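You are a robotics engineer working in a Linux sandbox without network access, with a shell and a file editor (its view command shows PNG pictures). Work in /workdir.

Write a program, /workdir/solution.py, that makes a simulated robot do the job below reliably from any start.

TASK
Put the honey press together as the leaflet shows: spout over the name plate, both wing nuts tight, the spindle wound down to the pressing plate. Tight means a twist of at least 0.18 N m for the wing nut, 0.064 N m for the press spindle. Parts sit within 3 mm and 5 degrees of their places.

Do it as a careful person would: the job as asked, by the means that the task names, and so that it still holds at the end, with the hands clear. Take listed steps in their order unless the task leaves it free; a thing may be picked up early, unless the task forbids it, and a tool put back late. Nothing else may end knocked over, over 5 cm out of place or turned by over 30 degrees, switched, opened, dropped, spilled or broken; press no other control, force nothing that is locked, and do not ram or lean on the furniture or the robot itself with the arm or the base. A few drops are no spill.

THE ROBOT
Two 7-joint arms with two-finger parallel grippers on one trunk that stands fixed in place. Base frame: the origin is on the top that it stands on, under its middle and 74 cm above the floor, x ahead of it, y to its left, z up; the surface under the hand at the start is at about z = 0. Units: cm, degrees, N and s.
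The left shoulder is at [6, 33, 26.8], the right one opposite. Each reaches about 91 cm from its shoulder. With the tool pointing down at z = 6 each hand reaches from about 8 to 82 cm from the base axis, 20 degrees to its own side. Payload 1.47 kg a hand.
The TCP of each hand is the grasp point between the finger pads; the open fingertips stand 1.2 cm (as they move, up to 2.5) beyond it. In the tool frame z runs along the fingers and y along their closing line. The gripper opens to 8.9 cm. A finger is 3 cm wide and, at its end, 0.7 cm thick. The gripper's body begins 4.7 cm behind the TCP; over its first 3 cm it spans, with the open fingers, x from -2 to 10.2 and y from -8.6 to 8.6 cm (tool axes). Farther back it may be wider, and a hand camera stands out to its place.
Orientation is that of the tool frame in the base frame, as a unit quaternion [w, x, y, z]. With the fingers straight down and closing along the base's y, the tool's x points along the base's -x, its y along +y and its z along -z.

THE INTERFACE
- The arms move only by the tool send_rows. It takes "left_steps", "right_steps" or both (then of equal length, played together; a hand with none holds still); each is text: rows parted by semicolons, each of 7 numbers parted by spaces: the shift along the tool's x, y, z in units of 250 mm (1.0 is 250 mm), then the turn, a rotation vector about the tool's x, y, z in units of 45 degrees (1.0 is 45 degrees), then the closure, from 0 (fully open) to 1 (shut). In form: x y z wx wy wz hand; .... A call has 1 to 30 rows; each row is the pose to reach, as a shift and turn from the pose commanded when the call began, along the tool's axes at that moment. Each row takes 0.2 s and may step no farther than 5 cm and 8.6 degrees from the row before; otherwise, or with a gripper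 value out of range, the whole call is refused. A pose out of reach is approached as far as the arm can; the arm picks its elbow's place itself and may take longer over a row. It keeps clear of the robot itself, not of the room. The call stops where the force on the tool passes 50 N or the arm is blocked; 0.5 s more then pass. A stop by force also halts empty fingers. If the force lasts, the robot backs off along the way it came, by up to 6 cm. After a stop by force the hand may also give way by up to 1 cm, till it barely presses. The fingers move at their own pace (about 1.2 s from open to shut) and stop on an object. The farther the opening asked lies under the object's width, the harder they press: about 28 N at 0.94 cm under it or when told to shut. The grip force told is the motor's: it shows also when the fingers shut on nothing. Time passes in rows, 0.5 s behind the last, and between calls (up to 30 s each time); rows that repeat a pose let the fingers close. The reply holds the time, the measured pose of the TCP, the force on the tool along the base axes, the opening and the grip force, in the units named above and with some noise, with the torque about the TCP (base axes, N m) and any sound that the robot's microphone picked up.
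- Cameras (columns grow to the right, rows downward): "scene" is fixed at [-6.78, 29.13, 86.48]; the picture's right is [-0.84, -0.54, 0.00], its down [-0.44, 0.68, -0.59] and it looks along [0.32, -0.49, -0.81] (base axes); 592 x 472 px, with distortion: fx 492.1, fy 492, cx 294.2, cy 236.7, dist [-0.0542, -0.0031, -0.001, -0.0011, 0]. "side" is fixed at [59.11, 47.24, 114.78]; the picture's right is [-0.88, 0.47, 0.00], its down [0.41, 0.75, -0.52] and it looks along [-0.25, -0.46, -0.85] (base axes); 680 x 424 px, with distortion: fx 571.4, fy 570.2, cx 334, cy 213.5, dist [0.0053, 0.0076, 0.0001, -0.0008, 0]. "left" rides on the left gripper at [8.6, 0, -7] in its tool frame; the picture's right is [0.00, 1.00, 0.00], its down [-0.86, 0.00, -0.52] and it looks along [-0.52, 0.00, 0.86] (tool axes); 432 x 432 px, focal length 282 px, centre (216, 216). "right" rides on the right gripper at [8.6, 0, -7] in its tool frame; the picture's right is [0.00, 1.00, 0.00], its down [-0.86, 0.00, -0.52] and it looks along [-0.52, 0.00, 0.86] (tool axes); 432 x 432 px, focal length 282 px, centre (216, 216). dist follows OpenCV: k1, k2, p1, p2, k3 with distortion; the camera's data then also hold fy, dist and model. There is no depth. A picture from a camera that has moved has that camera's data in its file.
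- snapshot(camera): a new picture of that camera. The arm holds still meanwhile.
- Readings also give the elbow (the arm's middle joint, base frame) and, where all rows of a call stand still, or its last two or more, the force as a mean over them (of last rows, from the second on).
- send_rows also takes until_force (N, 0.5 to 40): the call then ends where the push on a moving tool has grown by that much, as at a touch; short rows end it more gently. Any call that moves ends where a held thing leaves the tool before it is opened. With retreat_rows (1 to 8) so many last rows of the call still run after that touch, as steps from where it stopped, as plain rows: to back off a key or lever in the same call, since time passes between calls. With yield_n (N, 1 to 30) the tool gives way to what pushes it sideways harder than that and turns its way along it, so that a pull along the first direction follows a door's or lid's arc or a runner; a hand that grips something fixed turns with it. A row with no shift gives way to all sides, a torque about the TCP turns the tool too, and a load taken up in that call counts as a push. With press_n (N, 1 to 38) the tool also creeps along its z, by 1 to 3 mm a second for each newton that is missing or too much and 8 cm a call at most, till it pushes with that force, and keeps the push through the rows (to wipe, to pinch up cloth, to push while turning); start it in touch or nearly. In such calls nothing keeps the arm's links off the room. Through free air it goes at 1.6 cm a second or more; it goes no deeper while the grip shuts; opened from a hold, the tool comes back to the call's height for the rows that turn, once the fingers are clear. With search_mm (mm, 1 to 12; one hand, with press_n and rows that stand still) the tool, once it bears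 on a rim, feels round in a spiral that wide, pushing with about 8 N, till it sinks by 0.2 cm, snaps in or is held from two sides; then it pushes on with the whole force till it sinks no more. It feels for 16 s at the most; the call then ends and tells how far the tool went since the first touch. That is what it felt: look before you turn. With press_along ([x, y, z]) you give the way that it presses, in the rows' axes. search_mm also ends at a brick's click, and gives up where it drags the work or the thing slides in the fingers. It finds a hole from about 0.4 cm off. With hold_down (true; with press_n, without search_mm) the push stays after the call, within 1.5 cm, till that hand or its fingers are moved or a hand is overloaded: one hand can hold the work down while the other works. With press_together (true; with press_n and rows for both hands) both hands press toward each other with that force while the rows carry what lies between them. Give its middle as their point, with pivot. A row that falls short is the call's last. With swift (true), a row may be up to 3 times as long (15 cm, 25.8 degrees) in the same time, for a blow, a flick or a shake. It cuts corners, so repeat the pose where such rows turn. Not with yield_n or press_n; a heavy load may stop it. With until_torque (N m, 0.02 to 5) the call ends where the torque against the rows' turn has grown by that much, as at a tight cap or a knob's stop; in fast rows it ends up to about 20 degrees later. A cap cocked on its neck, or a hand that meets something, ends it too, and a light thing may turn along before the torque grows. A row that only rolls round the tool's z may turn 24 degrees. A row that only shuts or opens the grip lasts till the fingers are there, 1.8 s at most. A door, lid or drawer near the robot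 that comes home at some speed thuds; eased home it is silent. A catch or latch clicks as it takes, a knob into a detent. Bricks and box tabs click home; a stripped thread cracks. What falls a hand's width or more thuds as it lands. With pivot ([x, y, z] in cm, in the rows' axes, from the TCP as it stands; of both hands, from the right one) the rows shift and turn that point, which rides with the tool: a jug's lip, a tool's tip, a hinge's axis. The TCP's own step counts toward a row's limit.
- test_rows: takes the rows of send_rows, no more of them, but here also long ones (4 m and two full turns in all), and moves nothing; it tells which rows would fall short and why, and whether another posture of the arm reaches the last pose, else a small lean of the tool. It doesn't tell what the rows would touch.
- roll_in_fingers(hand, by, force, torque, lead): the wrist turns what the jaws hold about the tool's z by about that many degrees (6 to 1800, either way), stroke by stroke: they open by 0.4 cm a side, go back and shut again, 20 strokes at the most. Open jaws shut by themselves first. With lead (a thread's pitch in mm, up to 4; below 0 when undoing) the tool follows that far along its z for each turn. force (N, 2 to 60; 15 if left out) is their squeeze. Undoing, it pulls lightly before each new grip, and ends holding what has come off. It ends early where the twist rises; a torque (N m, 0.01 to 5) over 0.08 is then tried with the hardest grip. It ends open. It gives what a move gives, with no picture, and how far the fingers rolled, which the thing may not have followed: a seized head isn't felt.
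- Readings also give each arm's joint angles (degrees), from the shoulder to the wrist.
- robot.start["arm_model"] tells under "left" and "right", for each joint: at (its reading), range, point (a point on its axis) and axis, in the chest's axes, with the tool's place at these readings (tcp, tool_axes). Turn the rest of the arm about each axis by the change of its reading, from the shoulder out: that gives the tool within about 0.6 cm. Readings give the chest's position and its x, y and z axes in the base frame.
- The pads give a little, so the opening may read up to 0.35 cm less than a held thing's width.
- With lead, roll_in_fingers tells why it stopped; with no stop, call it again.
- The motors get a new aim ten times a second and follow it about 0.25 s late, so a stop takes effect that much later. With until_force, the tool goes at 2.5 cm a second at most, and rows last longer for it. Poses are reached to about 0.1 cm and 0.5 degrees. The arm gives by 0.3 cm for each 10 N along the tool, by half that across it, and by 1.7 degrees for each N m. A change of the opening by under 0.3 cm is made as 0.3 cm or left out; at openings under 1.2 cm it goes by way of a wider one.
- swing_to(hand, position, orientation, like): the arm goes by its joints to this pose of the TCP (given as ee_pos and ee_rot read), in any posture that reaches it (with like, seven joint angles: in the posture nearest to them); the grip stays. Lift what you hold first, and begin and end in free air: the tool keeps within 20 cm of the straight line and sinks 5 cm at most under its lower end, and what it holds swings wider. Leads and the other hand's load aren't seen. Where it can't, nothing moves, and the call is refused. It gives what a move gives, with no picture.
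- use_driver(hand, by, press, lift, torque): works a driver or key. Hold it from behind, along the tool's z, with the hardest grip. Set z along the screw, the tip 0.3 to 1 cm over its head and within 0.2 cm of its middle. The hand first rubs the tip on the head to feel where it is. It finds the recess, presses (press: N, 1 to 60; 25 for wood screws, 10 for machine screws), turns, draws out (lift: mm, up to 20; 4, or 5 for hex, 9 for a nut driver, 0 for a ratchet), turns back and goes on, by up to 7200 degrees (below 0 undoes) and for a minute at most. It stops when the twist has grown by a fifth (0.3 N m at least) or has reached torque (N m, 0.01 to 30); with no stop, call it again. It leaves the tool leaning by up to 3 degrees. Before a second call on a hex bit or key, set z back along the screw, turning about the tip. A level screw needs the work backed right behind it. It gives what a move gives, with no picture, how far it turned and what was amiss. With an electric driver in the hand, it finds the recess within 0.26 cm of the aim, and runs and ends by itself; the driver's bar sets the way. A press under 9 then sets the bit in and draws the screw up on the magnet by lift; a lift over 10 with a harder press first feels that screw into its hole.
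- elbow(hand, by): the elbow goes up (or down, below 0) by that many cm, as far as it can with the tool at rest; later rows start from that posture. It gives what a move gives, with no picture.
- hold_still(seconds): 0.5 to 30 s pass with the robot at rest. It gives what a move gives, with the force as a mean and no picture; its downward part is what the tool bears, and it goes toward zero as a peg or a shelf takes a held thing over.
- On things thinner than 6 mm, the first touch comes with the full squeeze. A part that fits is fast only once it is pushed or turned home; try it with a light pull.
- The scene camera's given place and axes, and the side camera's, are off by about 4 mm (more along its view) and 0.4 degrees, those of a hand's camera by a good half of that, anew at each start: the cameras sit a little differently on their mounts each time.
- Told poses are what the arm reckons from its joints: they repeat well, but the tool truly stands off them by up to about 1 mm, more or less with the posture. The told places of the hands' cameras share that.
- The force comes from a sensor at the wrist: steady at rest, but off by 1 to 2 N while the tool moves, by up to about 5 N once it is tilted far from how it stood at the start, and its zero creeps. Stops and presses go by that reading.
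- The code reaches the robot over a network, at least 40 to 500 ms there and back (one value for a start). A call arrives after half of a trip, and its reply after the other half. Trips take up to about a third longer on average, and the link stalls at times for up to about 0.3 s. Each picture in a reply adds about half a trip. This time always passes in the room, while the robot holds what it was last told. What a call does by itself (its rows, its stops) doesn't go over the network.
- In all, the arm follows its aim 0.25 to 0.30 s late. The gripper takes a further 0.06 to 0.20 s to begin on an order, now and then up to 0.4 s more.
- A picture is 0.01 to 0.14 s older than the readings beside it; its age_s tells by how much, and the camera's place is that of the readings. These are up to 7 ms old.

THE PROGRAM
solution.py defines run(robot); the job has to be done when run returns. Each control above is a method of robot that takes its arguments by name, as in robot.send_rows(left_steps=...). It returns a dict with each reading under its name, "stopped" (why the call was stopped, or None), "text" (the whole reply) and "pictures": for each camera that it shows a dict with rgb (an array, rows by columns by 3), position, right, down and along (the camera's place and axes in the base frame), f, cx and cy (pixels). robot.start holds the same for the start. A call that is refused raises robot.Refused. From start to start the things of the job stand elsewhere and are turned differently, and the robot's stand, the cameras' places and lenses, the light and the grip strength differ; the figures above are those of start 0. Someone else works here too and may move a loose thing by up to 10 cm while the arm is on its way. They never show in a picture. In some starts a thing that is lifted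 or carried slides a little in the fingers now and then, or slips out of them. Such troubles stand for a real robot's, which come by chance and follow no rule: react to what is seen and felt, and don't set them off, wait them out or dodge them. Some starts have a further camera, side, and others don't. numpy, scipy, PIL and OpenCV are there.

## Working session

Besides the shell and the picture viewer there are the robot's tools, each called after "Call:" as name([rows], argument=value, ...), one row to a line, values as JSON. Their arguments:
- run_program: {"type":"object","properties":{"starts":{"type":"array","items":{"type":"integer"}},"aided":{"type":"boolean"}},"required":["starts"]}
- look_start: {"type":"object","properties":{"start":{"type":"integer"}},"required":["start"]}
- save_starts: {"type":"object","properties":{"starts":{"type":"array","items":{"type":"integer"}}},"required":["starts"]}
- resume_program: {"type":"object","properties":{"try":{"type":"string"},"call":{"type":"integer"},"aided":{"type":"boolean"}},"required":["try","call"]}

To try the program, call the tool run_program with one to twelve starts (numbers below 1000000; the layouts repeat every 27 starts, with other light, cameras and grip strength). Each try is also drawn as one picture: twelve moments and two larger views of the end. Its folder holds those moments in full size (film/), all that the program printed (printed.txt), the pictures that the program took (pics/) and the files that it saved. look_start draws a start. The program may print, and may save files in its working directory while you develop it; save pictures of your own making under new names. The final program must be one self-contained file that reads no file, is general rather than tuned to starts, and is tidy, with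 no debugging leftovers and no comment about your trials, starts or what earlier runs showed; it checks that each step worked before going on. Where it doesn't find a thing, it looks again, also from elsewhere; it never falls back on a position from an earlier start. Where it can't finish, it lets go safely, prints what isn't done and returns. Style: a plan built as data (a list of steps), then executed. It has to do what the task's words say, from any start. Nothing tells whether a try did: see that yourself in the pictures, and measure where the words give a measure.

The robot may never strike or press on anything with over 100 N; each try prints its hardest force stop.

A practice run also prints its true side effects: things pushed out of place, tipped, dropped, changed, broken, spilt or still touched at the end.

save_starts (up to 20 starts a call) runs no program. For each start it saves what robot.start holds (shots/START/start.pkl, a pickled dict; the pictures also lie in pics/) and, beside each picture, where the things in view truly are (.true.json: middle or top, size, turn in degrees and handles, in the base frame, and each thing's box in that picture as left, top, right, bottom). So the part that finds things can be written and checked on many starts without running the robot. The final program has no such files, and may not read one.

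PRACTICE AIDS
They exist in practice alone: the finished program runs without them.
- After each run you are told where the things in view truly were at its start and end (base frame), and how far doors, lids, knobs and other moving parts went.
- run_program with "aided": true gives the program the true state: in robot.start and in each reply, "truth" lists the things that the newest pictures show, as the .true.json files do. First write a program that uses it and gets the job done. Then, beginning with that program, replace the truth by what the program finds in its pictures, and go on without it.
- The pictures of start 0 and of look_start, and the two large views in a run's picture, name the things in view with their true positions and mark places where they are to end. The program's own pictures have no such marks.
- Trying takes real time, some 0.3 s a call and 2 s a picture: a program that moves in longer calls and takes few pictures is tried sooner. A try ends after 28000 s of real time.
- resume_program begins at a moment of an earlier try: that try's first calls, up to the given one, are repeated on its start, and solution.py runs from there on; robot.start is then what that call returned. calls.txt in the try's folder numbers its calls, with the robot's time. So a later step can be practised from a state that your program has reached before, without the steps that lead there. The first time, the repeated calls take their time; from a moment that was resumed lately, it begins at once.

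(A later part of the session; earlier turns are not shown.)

```bash
cd /workdir && ls -la . src tools dev && wc -l src/*.py
```

```text
.:
total 100
drwxr-xr-x 10 agent agent  4096 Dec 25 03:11 .
drwxr-xr-x 22 root  root   4096 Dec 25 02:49 ..
drwxr-xr-x  2 agent agent  4096 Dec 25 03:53 dev
drwxr-xr-x  2 agent agent  4096 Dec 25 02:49 pics
drwxr-xr-x 26 agent agent  4096 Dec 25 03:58 runs
drwxr-xr-x 29 agent agent  4096 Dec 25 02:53 shots
-rw-r--r--  1 agent agent 50128 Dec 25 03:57 solution.py
drwxr-xr-x  2 agent agent  4096 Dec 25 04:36 src
drwxr-xr-x  3 agent agent  4096 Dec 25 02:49 start0
drwxr-xr-x  2 agent agent  4096 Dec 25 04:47 tmp
drwxr-xr-x  2 agent agent  4096 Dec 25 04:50 tools

dev:
total 64
drwxr-xr-x  2 agent agent 4096 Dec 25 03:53 .
drwxr-xr-x 10 agent agent 4096 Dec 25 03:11 ..
-rw-r--r--  1 agent agent 2625 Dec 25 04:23 aid.py
-rw-r--r--  1 agent agent 4051 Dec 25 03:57 aided.py
-rw-r--r--  1 agent agent 3530 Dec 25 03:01 base0.py
-rw-r--r--  1 agent agent  637 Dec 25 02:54 ex1.py
-rw-r--r--  1 agent agent 2008 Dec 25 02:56 ex2.py
-rw-r--r--  1 agent agent 2910 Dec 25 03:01 ex3.py
-rw-r--r--  1 agent agent  886 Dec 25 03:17 ex4.py
-rw-r--r--  1 agent agent 1783 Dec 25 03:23 ex5.py
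-rw-r--r--  1 agent agent 2241 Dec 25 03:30 ex6.py
-rw-r--r--  1 agent agent 3142 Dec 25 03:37 ex7.py
-rw-r--r--  1 agent agent 3154 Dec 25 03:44 ex8.py
-rw-r--r--  1 agent agent 1677 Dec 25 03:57 ex9.py
-rw-r--r--  1 agent agent 2352 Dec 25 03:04 kin0.py
-rw-r--r--  1 agent agent 1787 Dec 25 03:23 model.py

src:
total 112
drwxr-xr-x  2 agent agent  4096 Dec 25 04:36 .
drwxr-xr-x 10 agent agent  4096 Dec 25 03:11 ..
-rw-r--r--  1 agent agent  8077 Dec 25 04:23 10_geom.py
-rw-r--r--  1 agent agent  3093 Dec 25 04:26 20_parts.py
-rw-r--r--  1 agent agent 15310 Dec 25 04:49 30_kin.py
-rw-r--r--  1 agent agent  7674 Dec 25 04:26 40_vision.py
-rw-r--r--  1 agent agent  5272 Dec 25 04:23 45_find.py
-rw-r--r--  1 agent agent  5180 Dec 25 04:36 50_arm.py
-rw-r--r--  1 agent agent  5456 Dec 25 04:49 60_hands.py
-rw-r--r--  1 agent agent  6995 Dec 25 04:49 65_move.py
-rw-r--r--  1 agent agent 10336 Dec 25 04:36 70_scout.py
-rw-r--r--  1 agent agent 17234 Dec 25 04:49 80_job.py
-rw-r--r--  1 agent agent  1842 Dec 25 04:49 90_plan.py

tools:
total 56
drwxr-xr-x  2 agent agent 4096 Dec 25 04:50 .
drwxr-xr-x 10 agent agent 4096 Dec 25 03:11 ..
-rwxr-xr-x  1 agent agent  141 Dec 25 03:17 build.sh
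-rw-r--r--  1 agent agent 2701 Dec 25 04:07 dims.py
-rw-r--r--  1 agent agent 2668 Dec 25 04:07 dims2.py
-rw-r--r--  1 agent agent 2504 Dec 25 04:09 dims3.py
-rwxr-xr-x  1 agent agent  392 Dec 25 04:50 dry.sh
-rw-r--r--  1 agent agent 1561 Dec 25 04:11 dv.py
-rw-r--r--  1 agent agent 6005 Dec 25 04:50 fake.py
-rw-r--r--  1 agent agent  968 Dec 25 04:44 lay.py
-rw-r--r--  1 agent agent  982 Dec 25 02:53 mont.py
-rw-r--r--  1 agent agent  314 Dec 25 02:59 pk.py
-rw-r--r--  1 agent agent  532 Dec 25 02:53 summ.py
  210 src/10_geom.py
   63 src/20_parts.py
  298 src/30_kin.py
  152 src/40_vision.py
   88 src/45_find.py
  111 src/50_arm.py
  104 src/60_hands.py
  153 src/65_move.py
  183 src/70_scout.py
  364 src/80_job.py
   49 src/90_plan.py
 1775 total
```

```bash
cd /workdir && cat src/10_geom.py src/20_parts.py src/30_kin.py
```

```text
"""Assembles the honey press as its leaflet shows.

The hand cameras find the parts, whose models are fitted to the edges in the pictures. A model
of the arms chooses grips and postures that keep clear of the room. The job is the list PLAN at
the end of this file; every step is checked by a look, or by the twist felt, before the next.
Lengths are in cm, angles in degrees, poses are 4 x 4 matrices in the base frame.
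"""
import contextlib
import copy
import itertools
import math
from dataclasses import dataclass, field

import cv2
import numpy as np
from scipy import ndimage
from scipy.sparse.csgraph import dijkstra
from scipy.spatial.transform import Rotation


class Setback(Exception):
    """A step did not work out this time and may be tried again."""


# ---------------------------------------------------------------------------- poses

def pose(position=(0, 0, 0), axes=None):
    T = np.eye(4)
    T[:3, 3] = position
    if axes is not None:
        T[:3, :3] = axes
    return T


def shift(x=0.0, y=0.0, z=0.0):
    return pose((x, y, z))


def turn(axis, angle):
    return pose(axes=Rotation.from_euler(axis, angle, degrees=True).as_matrix())


def nudge(v):
    """The pose given by a shift v[:3] and a rotation vector v[3:6]."""
    return pose(v[:3], cv2.Rodrigues(np.radians(np.array(v[3:6], float)))[0])


def inverse(T):
    return pose(-T[:3, :3].T @ T[:3, 3], T[:3, :3].T)


def apply(T, points):
    return points @ T[:3, :3].T + T[:3, 3]


def difference(A, B):
    """The shift and rotation vector that lead from A to B, along A's axes."""
    D = inverse(A) @ B
    return np.r_[D[:3, 3], Rotation.from_matrix(D[:3, :3]).as_rotvec(degrees=True)]


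def apart(A, B):
    """Distance and angle between two poses."""
    v = difference(A, B)
    return np.linalg.norm(v[:3]), np.linalg.norm(v[3:])


def heading(T):
    """The direction of a pose's x axis, seen from above."""
    return math.degrees(math.atan2(T[1, 0], T[0, 0]))


def lean(T):
    """The angle between a pose's z axis and the vertical."""
    return math.degrees(math.acos(np.clip(T[2, 2], -1, 1)))


def wrap(angle, period=360):
    return (angle + period / 2) % period - period / 2


def unit(v):
    return v / np.maximum(np.linalg.norm(v, axis=-1, keepdims=True), 1e-9)


def standing(x, y, z=0.0, yaw=0.0):
    return shift(x, y, z) @ turn('z', yaw)


def circle(radius, count):
    angles = np.linspace(0, 2 * np.pi, count, endpoint=False)
    return radius * np.c_[np.cos(angles), np.sin(angles)]


DOWN = turn('y', 180)


# ---------------------------------------------------------------------------- solids

class Solid:
    """A convex prism or a tube along its own z. It serves for clearance, sight and edges.

    Its colour is the one seen from above. Without foot, the edges at its lower end do not show.
    """

    def __init__(self, span, outline=None, radius=None, bore=0.0, at=None, colour=None, foot=True):
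        self.span, self.radius, self.bore, self.colour, self.foot = span, radius, bore, colour, foot
        self.at = np.eye(4) if at is None else at
        self.outline = None if outline is None else np.array(outline, float)
        self.normals = np.array([[0, 0, -1.0], [0, 0, 1.0]])
        self.offsets = np.array([-span[0], span[1]], float)
        if outline is not None:
            side = np.roll(self.outline, -1, 0) - self.outline
            out = unit(np.c_[side[:, 1], -side[:, 0]])
            out *= np.sign(np.sum(out * (self.outline - self.outline.mean(0)), 1))[:, None]
            self.normals = np.r_[self.normals, np.c_[out, np.zeros(len(out))]]
            self.offsets = np.r_[self.offsets, np.sum(out * self.outline, 1)]

    def placed(self, T):
        other = copy.copy(self)
        other.at = T @ self.at
        return other

    @property
    def corners(self):
        around = circle(self.radius, 16) if self.outline is None else self.outline
        return apply(self.at, np.array([(x, y, z) for x, y in around for z in self.span]))

    def distance(self, points):
        """Signed distance of points from the surface; never too large."""
        local = (points - self.at[:3, 3]) @ self.at[:3, :3]
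        along = np.maximum(self.span[0] - local[..., 2], local[..., 2] - self.span[1])
        if self.outline is None:
            across = np.hypot(local[..., 0], local[..., 1])
            across = np.maximum(across - self.radius, self.bore - across if self.bore else -np.inf)
        else:
            across = (local @ self.normals[2:].T - self.offsets[2:]).max(-1)
        return np.hypot(np.maximum(along, 0), np.maximum(across, 0)) + np.minimum(np.maximum(along, across), 0)

    def hides(self, eye, points):
        """Which of the points the solid hides from the eye."""
        back = inverse(self.at)
        eye = apply(back, eye)
        ray = apply(back, points) - eye
        slope = ray @ self.normals.T
        t = (self.offsets - 0.01 - self.normals @ eye) / np.where(np.abs(slope) < 1e-9, 1e-9, slope)
        enter = np.where(slope <= -1e-9, t, 0).max(1)
        leave = np.where(slope > -1e-9, t, 1).min(1)
        hollow = 0
        if self.outline is None:
            a, b = np.sum(ray[:, :2] ** 2, 1) + 1e-12, ray[:, :2] @ eye[:2]

            def chord(radius):
                half = np.sqrt(np.maximum(b * b - a * (eye[:2] @ eye[:2] - radius ** 2), 0))
                return np.maximum(enter, (-b - half) / a), np.minimum(leave, (half - b) / a)

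            enter, leave = chord(self.radius - 0.02)
            if self.bore:
                first, last = chord(self.bore + 0.02)
                hollow = np.maximum(last - first, 0)
        return (leave - enter - hollow) * np.linalg.norm(ray, axis=1) > 0.01

    def edges(self, eye, step):
        """Points on the edges and on the contour seen from the eye, and their tangents."""
        lines, points, tangents = [], [], []
        ends = self.span if self.foot else self.span[1:]
        ex, ey, _ = apply(inverse(self.at), eye)
        if self.outline is None:
            for radius, z in itertools.product({self.radius, self.bore} - {0}, ends):
                x, y = circle(1, max(12, int(2 * np.pi * radius / step))).T
                points.append(np.c_[radius * x, radius * y, np.full(len(x), z)])
                tangents.append(np.c_[-y, x, 0 * x])
            if math.hypot(ex, ey) > self.radius:
                for side in (-1, 1):
                    a = math.atan2(ey, ex) + side * math.acos(self.radius / math.hypot(ex, ey))
                    lines.append([(self.radius * math.cos(a), self.radius * math.sin(a), z) for z in self.span])
        else:
            facing = self.normals[2:, :2] @ (ex, ey) > self.offsets[2:]
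            sharp = (facing != np.roll(facing, 1)) | (len(facing) == 4)
            for a, b, shows in zip(self.outline, np.roll(self.outline, -1, 0), sharp):
                lines += [[(*a, z), (*b, z)] for z in ends] + [[(*a, z) for z in self.span]] * int(shows)
        for a, b in np.array(lines, float).reshape(-1, 2, 3):
            count = int(np.linalg.norm(b - a) / step + 0.5)
            points.append(a + (b - a) * ((np.arange(count) + 0.5) / max(count, 1))[:, None])
            tangents.append(np.tile(unit(b - a), (count, 1)))
        return apply(self.at, np.concatenate(points)), np.concatenate(tangents) @ self.at[:3, :3].T


def box(xs, ys, zs, **more):
    return Solid(zs, [(xs[0], ys[0]), (xs[1], ys[0]), (xs[1], ys[1]), (xs[0], ys[1])], **more)


def tube(radius, span, bore=0.0, **more):
    return Solid(span, radius=radius, bore=bore, **more)


def placed(solids, T):
    return [solid.placed(T) for solid in solids]


def concealed(eye, points, solids):
    """Which of the points some solid hides from the eye."""
    hidden = np.zeros(len(points), bool)
    line = np.linspace(eye, points.mean(0), 12)
    slack = np.linalg.norm(line[1] - line[0]) + np.linspace(0, np.linalg.norm(points - line[-1], axis=1).max(), 12)
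    for solid in solids:
        if np.any(solid.distance(line) < slack):
            hidden |= solid.hides(eye, points)
    return hidden


# ---------------------------------------------------------------------------- the parts
# Each part has its origin in the middle of its underside, with z up as it ends up in the press.
# The frame's name plate faces its -x; the pan's spout lies along its x.

POST = 7.8            # from the middle of the frame to each post
BASE_TOP = 1.8
SHOULDER = 13.5       # where the cross bar rests on the posts
STUD_TOP = 16.0
PAN_FLOOR = 0.4
COMB_TOP = 5.2
BAR_TOP = 1.6
BUSH_TOP = 2.4
PLATE_TOP = 4.8
SPINDLE_TOP = 9.2
KNOB_BOTTOM = 7.6
WING = [(0.8, 0.18), (1.7, 0.65), (2.0, 1.9), (1.73, 2.18), (1.25, 2.18), (0.8, 1.3)]
KNOB = [(2.46 * math.cos(a), 2.46 * math.sin(a)) for lobe in range(0, 360, 60) for a in np.radians([lobe - 7, lobe + 7])]

SHAPES = {
    'frame': [box((-6.69, 6.69), (-9.95, 9.95), (0.65, 1.63), colour='red'),
              tube(6.47, (BASE_TOP, 2.28), 6.06, foot=False)]
    + [tube(radius, span, at=shift(y=y)) for y in (-POST, POST)
       for radius, span in ((0.72, (BASE_TOP, SHOULDER)), (0.37, (SHOULDER, 15.92)))],
    'pan': [tube(5.82, (0, 3), 5.53, colour='grey', foot=False), tube(4.73, (PAN_FLOOR, 1.08), 4.52, foot=False),
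            tube(0.55, (5.8, 8.8), at=shift(z=1.0) @ turn('y', 90))],
    'basket': [tube(4.3, (0, 8), 4.04, colour='yellow', foot=False), tube(4.04, (0, 5.25), foot=False)],
    'plate': [tube(3.93, (0, 0.7), colour='grey', foot=False), tube(1.1, (0.7, 4.78))],
    'bar': [box((-9.69, 9.69), (-1.49, 1.49), (0, 1.57), colour='red'), tube(1.37, (BAR_TOP, BUSH_TOP), 0.76)]
    + [tube(0.44, (1.56, 1.58), at=shift(x), foot=False) for x in (-POST, POST)],
    'nut': [tube(0.89, (0, 1.2), 0.42, colour='amber')]
    + [Solid((-0.16, 0.16), WING, at=turn('z', a) @ turn('x', 90), colour='amber') for a in (0, 180)],
    'spindle': [Solid((KNOB_BOTTOM, 9.1), KNOB, colour='black'), tube(0.57, (0.85, KNOB_BOTTOM), colour='grey'),
                tube(0.4, (0, 0.85))],
    'rest': [box((-7, 7), (-2.2, 2.2), (0, 0.77), colour='wood'), tube(1.7, (0.8, 4), 0.63)]
    + [tube(0.25, (0.8, 1.7), at=shift(x)) for x in (-5, 5)],
    'leaflet': [Solid((-21, 21), [(-9.6, 0), (9.6, 0), (8.75, 26.2)], at=turn('x', 90), colour='other')],
}


@dataclass
class Lie:
    """A way for a thing to lie about: its pose, the turn after which it looks the same (0 if it is
    round), and how far it may stray from that pose along and about its own axes."""
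    at: np.ndarray
    period: float
    leeway: tuple = (0.8, 0.8, 0.05, 0.3, 0.3, 5)


LIES = {
    'frame': [Lie(shift(), 180)],
    'leaflet': [Lie(turn('z', -30), 60, (2, 2, 0.05, 0.1, 0.5, 4))],
    'rest': [Lie(shift(), 180)],
    'basket': [Lie(shift(), 0)],
    'pan': [Lie(shift(), 0)],
    'plate': [Lie(shift(), 0)],
    'bar': [Lie(shift(), 180)],
    'spindle': [Lie(shift(z=0.8), 60, (0.8, 0.8, 0.2, 2, 2, 15))]
    + [Lie(shift(0, 5, 0.45) @ turn('x', 73) @ turn('z', roll), 360, (0.8, 0.4, 0.8, 5, 8, 12)) for roll in (0, 30)],
    'nut': [Lie(shift(z=0.6), 180, (0.5, 0.5, 0.6, 2, 2, 15)),
            Lie(shift(0, 1.1, 1.1) @ turn('x', 90), 360, (0.5, 0.5, 0.5, 4, 15, 8))],
}


# ---------------------------------------------------------------------------- model of the arms

LINKS = np.array([[0, 0, 0], [0, 0, 0], [0, 0, 29.3], [5.25, 0, 0], [-7.75, 0, 34.25], [0, 0, 0],
                  [-7.6, 0, 9.7], [0, 0, 14.98]])
CAMERA = shift(8.585, 0, -7.008) @ turn('y', -31.13) @ turn('z', 90)
WIDEST = 8.88
# link, one end, other end, radius: of the right arm; the left one is its mirror image
CAPSULES = [(0, (0, -1.5, 0), (0, 5, 0), 5.3),
            (1, (0, 8, 0), (0, 8, 12), 4.8), (1, (0, 5, 12.5), (0, 0, 12.5), 5.0), (1, (0, 0, 16), (0, 0, 19), 4.7),
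            (2, (0, 0, -7), (4, 0, -2), 4.7), (2, (5.25, 1, 0), (5.25, -5, 0), 4.9),
            (3, (0, -7.5, 0), (-7.75, -7.5, 9), 4.3), (3, (-7.75, -4, 9.5), (-7.75, 0, 9.5), 4.6),
            (3, (-7.75, 0, 13), (-7.75, 0, 18), 4.3),
            (4, (0, -1, -14), (0, -6, -7), 3.7), (4, (0, -6.3, -3.5), (0, -6.3, 0), 3.7),
            (5, (0, -3, 0), (0, 1.5, 0), 4.2), (5, (-4, 0, 0), (-7.6, 0, -1), 4.2), (5, (-7.6, 0, 2), (-7.6, 0, 9), 4.1)]
MAST = [((0, 0, 0), (0, 0, 5), 5.0), ((7, 0, 8), (-11, 0, 10), 3.5), ((0.5, 0, 10), (-16.5, 0, 70), 2.4),
        ((-15, 0, 76), (-11, 0, 83), 7.0)]
# margins to the room: of the links, the hand's body, the fingers and the travelling hand; to the robot itself
LINK_MARGIN, HAND_MARGIN, FINGER_MARGIN, TRAVEL_MARGIN, SELF_MARGIN = 1.8, 0.7, 0.08, 2.2, 1.0


def beads(a, b, radius, gap=3.5):
    """Spheres (x, y, z, radius) that fill a capsule."""
    count = 1 + math.ceil(math.dist(a, b) / gap)
    return np.c_[np.linspace(a, b, count), np.full(count, radius)]


def fingertip(opening):
    """How far the fingertips stand beyond the TCP."""
    return math.sqrt(5.5 ** 2 - (opening / 2 - 0.89) ** 2) - 3.0


def finger_spheres(opening):
    y, z = opening / 2, fingertip(opening)
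    side = [(x, y + 0.35, z - back, 0.35) for x in np.linspace(-1.2, 1.2, 5) for back in (0.35, 0.95)]
    side += [(x, y + 0.6, z - back, 0.6) for x in (-0.95, 0, 0.95) for back in (1.5, 2.5, 3.5)]
    return np.array([(x, s * y, z, r) for x, y, z, r in side for s in (-1, 1)])


def hand_spheres(opening):
    y, z = opening / 2, fingertip(opening)
    a = math.radians(40.2) - math.asin((y - 0.89) / 5.5)
    knuckle = (3.5 + 4.4 * math.cos(a) - 2.4 * math.sin(a), -9.1 + 4.4 * math.sin(a) + 2.4 * math.cos(a))
    side = [(0, y + 1.3, z - 5, 1.4), (0, (y + 1.3 + knuckle[0]) / 2, (z - 5 + knuckle[1]) / 2, 1.4),
            (0, *knuckle, 1.3), (0, 1.2, -6.7, 2.1), (0, 3.6, -6.7, 2.1), (1.3, 4.7, -5.5, 0.8),
            (-1.3, 4.7, -5.5, 0.8), (0, 2.7, -9.5, 2.9), (0, 1.2, -12.5, 3.9), (0, 4.8, -16.5, 1.3)]
    middle = [(8.7, 0, -8.3, 2.8), (5.3, 0, -11, 1.4), (-4, 0, -10, 2.6), (-4, 0, -13, 2.6), (0, 0, -9, 3.0)]
    return np.array([(x, s * y, z, r) for x, y, z, r in side for s in (-1, 1)] + middle)


def hand_solids(opening):
    """What of the hand gets in the way of its camera."""
    y, z = opening / 2, fingertip(opening)
    return [box((-1.6, 1.6), sorted((s * (y - 0.08), s * (y + thick))), span) for s in (-1, 1)
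            for thick, span in ((0.85, (z - 1, z + 0.1)), (1.35, (z - 4.3, z - 0.7)), (4.5, (-8, z - 4)))]


def carried(frames, spheres):
    """The spheres' middles for each of many poses."""
    return spheres[:, :3] @ frames[:, :3, :3].transpose(0, 2, 1) + frames[:, None, :3, 3]


def room_gap(middles, radii, solids):
    """For each set of spheres, its least distance from the solids."""
    gap = np.full(len(middles), np.inf)
    low, high = middles.min(1), middles.max(1)
    bound = np.linalg.norm(high - low, axis=1) / 2 + radii.max() + 4
    for solid in solids:
        near = solid.distance((low + high) / 2) < bound
        if near.any():
            gap[near] = np.minimum(gap[near], (solid.distance(middles[near]) - radii).min(1))
    return gap


def sphere_gap(middles, radii, others, other_radii):
    square = np.sum(middles ** 2, -1)[..., None] + np.sum(others ** 2, -1)[..., None, :] \
        - 2 * middles @ np.swapaxes(others, -1, -2)
    return (np.sqrt(np.maximum(square, 0)) - radii[:, None] - other_radii).min((1, 2))


class Room:
    """What an arm must keep clear of: solids, the table first, and spheres of the robot's other parts.

    A hand that travels has a load, which may be empty, and keeps a wider margin.
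    """

    def __init__(self, solids, robot, openings, load=None):
        self.solids, self.robot, self.travel = solids, robot, load is not None
        self.body = np.concatenate([hand_spheres(w) for w in openings] + [load] * self.travel)
        self.fingers = np.concatenate([finger_spheres(w) for w in openings])
        self.hand = np.r_[self.body, self.fingers[::3]]

    def hand_gap(self, tools):
        """Clearance of the hand and its load at many tool poses."""
        spheres, margin = (self.hand, TRAVEL_MARGIN) if self.travel else (self.body, HAND_MARGIN)
        middles = carried(tools, spheres)
        gaps = [room_gap(middles, spheres[:, 3] + margin, self.solids),
                sphere_gap(middles, spheres[:, 3] + SELF_MARGIN, self.robot[:, :3], self.robot[:, 3])]
        if not self.travel:
            middles, radii = carried(tools, self.fingers), self.fingers[:, 3] + FINGER_MARGIN
            table = room_gap(middles, radii, self.solids[:1])
            gaps += [4 * room_gap(middles, radii, self.solids[1:]), np.where(table < 0, table, np.inf)]
        return np.min(gaps, 0)


class Chain:
    """Kinematics and shape of one arm. Its methods take many postures at once."""

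    def __init__(self, model, chest):
        self.shoulder = np.array(model['point'][0]) + chest
        mirror = math.copysign(1, model['axis'][0][2])
        self.signs = np.array([mirror, 1, mirror, 1, mirror, 1, mirror])
        self.limits = np.array(model['range'], float).T
        self.spheres = [np.concatenate([beads(a, b, r) for k, a, b, r in CAPSULES if k == link]) * [1, mirror, 1, 1]
                        for link in range(6)]
        x, y, z = self.shoulder
        self.column = np.r_[beads((x, y, 2), (x, y, z - 5), 4.8), [(x, y, -1, 6.6)]]
        self.starts = self.random_postures(200)

    def random_postures(self, count):
        return np.random.default_rng(1).uniform([-110, -70, -90, 50, -150, 10, -170],
                                                [130, 50, 90, 150, 150, 130, 170], (count, 7))

    def frames(self, q):
        """The frames of the seven links and of the tool."""
        angles = np.radians(np.atleast_2d(q) * self.signs)
        T = np.tile(pose(self.shoulder), (len(angles), 1, 1))
        frames = np.empty((len(angles), 8, 4, 4))
        for k, (c, s) in enumerate(zip(np.cos(angles).T[:, :, None], np.sin(angles).T[:, :, None])):
            T[:, :3, 3] += T[:, :3, :3] @ LINKS[k]
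            i, j = (2, 0) if k % 2 else (0, 1)
            T[:, :3, i], T[:, :3, j] = c * T[:, :3, i] + s * T[:, :3, j], c * T[:, :3, j] - s * T[:, :3, i]
            frames[:, k] = T
        frames[:, 7] = T @ (pose(LINKS[7]) @ turn('z', 180))
        return frames

    def track(self, q, goals, rounds, damping=1e-4):
        """Goes to the goals with the least joint motion, as the robot does. Gives the miss too."""
        for k in range(rounds + 1):
            frames = self.frames(q)
            tool = frames[:, 7]
            spin = Rotation.from_matrix(goals[:, :3, :3] @ tool[:, :3, :3].transpose(0, 2, 1)).as_rotvec()
            error = np.c_[(goals[:, :3, 3] - tool[:, :3, 3]) / 20, spin]
            if k == rounds:
                return q, 20 * np.linalg.norm(error, axis=1)
            axes = np.stack([frames[:, j, :3, 2 - j % 2] for j in range(7)], 1) * self.signs[:, None]
            J = np.concatenate([np.cross(axes, tool[:, None, :3, 3] - frames[:, :7, :3, 3]) / 20, axes], 2)
            step = (J @ np.linalg.solve(J.transpose(0, 2, 1) @ J + damping * np.eye(6), error[..., None]))[..., 0]
            q = q + np.degrees(step / np.maximum(1, np.abs(step).max(1, keepdims=True) / 0.6))

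    def body(self, q, opening):
        """All spheres of the arm in one posture."""
        frames = self.frames(q)[0]
        groups = list(zip(frames, self.spheres)) + [(frames[7], hand_spheres(opening)),
                                                    (frames[7], finger_spheres(opening)[::5])]
        return np.concatenate([np.c_[apply(T, s[:, :3]), s[:, 3]] for T, s in groups])

    def clearance(self, q, room):
        """By how much each posture keeps its margins; below 0 it does not."""
        frames = self.frames(q)
        links = [(carried(frames[:, k], s), s[:, 3]) for k, s in enumerate(self.spheres)]
        links.append((carried(frames[:, 7], room.hand), room.hand[:, 3]))

        def group(*which):
            return np.concatenate([links[k][0] for k in which], 1), np.concatenate([links[k][1] for k in which])

        arm, radii = group(1, 2, 3, 4, 5)
        gaps = [room.hand_gap(frames[:, 7]), room_gap(arm, radii + LINK_MARGIN, room.solids),
                sphere_gap(arm, radii + SELF_MARGIN, room.robot[:, :3], room.robot[:, 3]),
                sphere_gap(*group(3, 4, 5, 6), self.column[:, :3], self.column[:, 3] + SELF_MARGIN),
                sphere_gap(*group(4, 5, 6), *group(0, 1)) - SELF_MARGIN,
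                sphere_gap(*group(6), *group(2, 3)) - SELF_MARGIN,
                np.minimum(q - self.limits[0] - 8, self.limits[1] - 8 - q).min(1) / 8,
                (q[:, 3] - 35) / 8]
        return np.min(gaps, 0)

    def follow(self, q, tools, room):
        """Runs each posture along its row of tool poses; gives the last posture and least clearance."""
        q, gap = q.copy(), np.full(len(q), np.inf)
        for k in range(tools.shape[1]):
            alive = np.flatnonzero(gap > -1)
            if not len(alive):
                break
            q[alive], miss = self.track(q[alive], tools[alive, k], 2)
            gap[alive] = np.minimum(gap[alive], np.where(miss < 0.1, self.clearance(q[alive], room), -9))
        return q, gap

    def way(self, start, goal, room, tilt=180):
        """Postures between which the joints may move in straight lines from start to goal."""
        ends = np.array([start, goal])
        end_gaps = np.minimum(self.clearance(ends, room), 1.0) - 0.15
        pointing = self.frames(ends)[:, 7, :3, 2]
        upright = np.cos(min(np.pi, np.arccos(np.clip(-pointing[:, 2].max(), -1, 1)) + np.radians(tilt)))

        def free(q):
            away = np.abs(q[:, None] - ends).max(2)
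            need = np.minimum(end_gaps + np.maximum(away - 6, 0) / 15, 1.0).min(1)
            return (self.clearance(q, room) >= need) & (-self.frames(q)[:, 7, 2, 2] >= upright)

        def line(a, b):
            return np.linspace(a, b, 2 + int(np.max(np.abs(b - a) * [2, 2, 2, 2, 1, 1, 0.6]) / 5))

        if free(line(start, goal)).all():
            return [goal]
        rng = np.random.default_rng(2)
        for spread in (1.0, 2.0):
            nodes = start + (goal - start) * rng.uniform(-0.2, 1.2, (500, 1)).clip(0, 1) \
                + rng.normal(0, spread, (500, 7)) * rng.uniform(4, 20, (500, 1))
            nodes = np.r_[ends, nodes[free(nodes)][:160]]
            lengths = np.linalg.norm((nodes[:, None] - nodes) * [1, 1, 1, 1, 0.7, 0.7, 0.4], axis=2) + 15
            checked = set()
            for _ in range(500):
                cost, before = dijkstra(lengths, indices=0, return_predecessors=True)
                if not np.isfinite(cost[1]):
                    break
                path = [1]
                while path[0]:
                    path.insert(0, before[path[0]])
                for a, b in zip(path, path[1:]):
                    if (a, b) not in checked and not free(line(nodes[a], nodes[b])).all():
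                        lengths[a, b] = lengths[b, a] = 0
                        break
                    checked.add((a, b))
                else:
                    return list(nodes[path[1:]])
        return None


def sampled(corners, step=2.5, angle=12):
    """Tool poses along many routes, each given by its corner poses."""
    corners = np.array(corners)
    tools = [corners[:, 0]]
    for A, B in zip(corners.transpose(1, 0, 2, 3), corners.transpose(1, 0, 2, 3)[1:]):
        move = B[:, :3, 3] - A[:, :3, 3]
        spin = Rotation.from_matrix(A[:, :3, :3].transpose(0, 2, 1) @ B[:, :3, :3]).as_rotvec(degrees=True)
        count = max(1, math.ceil(max(np.linalg.norm(move, axis=1).max() / step,
                                     np.linalg.norm(spin, axis=1).max() / angle)))
        for t in np.arange(1, count + 1) / count:
            T = A.copy()
            T[:, :3, 3] += t * move
            T[:, :3, :3] = A[:, :3, :3] @ Rotation.from_rotvec(t * spin, degrees=True).as_matrix()
            tools.append(T)
    return np.stack(tools, 1)


def crowding(gap):
    """The cost of little clearance."""
    return 3 * np.exp(-np.clip(gap, 0, 3))


@dataclass
class Route:
    """Tool poses to pass in straight lines, what they stand for, and the posture found for the first."""
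    corners: list
    cost: float = 0.0
    choice: object = None
    posture: np.ndarray = None
    straight: bool = False


def solve(chain, now, routes, room, travel, batch=20):
    """The routes that the arm can run, best first. The room 'travel' holds for the way there."""
    tools = sampled([route.corners for route in routes])
    gap = room.hand_gap(tools.reshape(-1, 4, 4)).reshape(len(routes), -1).min(1)
    gap = np.minimum(gap, travel.hand_gap(tools[:, 0]))
    here, room_now = chain.frames(now)[0, 7], chain.clearance(now[None], travel)[0]
    own = np.array([route.cost for route in routes])
    least = own + crowding(gap)
    turning = np.array([apart(here, T)[1] for T in tools[:, 0]])
    order = [k for k in np.argsort(least + turning / 300, kind='stable') if gap[k] >= 0]

    def rate(q, which, straight):
        _, gaps = chain.follow(q, tools[which], room)
        costs = own[which] + crowding(gaps) + 0.5 * (not straight) + np.abs(q - now) @ [1, 1, 1, 1, 1, 1, 0.3] / 250 \
            + np.maximum(np.abs(q) - [130, 55, 130, 155, 130, 130, 135], 0).sum(1) / 30 + 2.5 * (q[:, 5] < 0)
        return [Route(routes[k].corners, cost, routes[k].choice, posture, straight)
                for k, cost, posture, left in zip(which, costs, q, gaps) if left >= 0]

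    def settled(k, slack):
        return found and min(route.cost for route in found) < least[k] + slack

    found = []
    for first in range(0, len(order), batch):
        chosen = np.array(order[first:first + batch])
        if settled(chosen[0], 3):
            break
        q, gaps = chain.follow(np.tile(now, (len(chosen), 1)), sampled([[here, T] for T in tools[chosen, 0]])[:, 1:], travel)
        good = (gaps >= min(0.3, room_now - 0.1)) & (turning[chosen] < 150)
        found += rate(q[good], chosen[good], True)
        if settled(chosen[0], 1.3):
            break
        seeds = np.r_[[now], chain.starts[:800 // len(chosen)]]
        which = np.repeat(chosen, len(seeds))
        q, _ = chain.track(np.tile(seeds, (len(chosen), 1)), tools[which, 0], 14, 1e-2)
        q, miss = chain.track(wrap(q), tools[which, 0], 2)
        good = (miss < 0.05) & np.all((q > chain.limits[0]) & (q < chain.limits[1]), 1)
        found += rate(q[good], which[good], False)
    return sorted(found, key=lambda route: route.cost)
```

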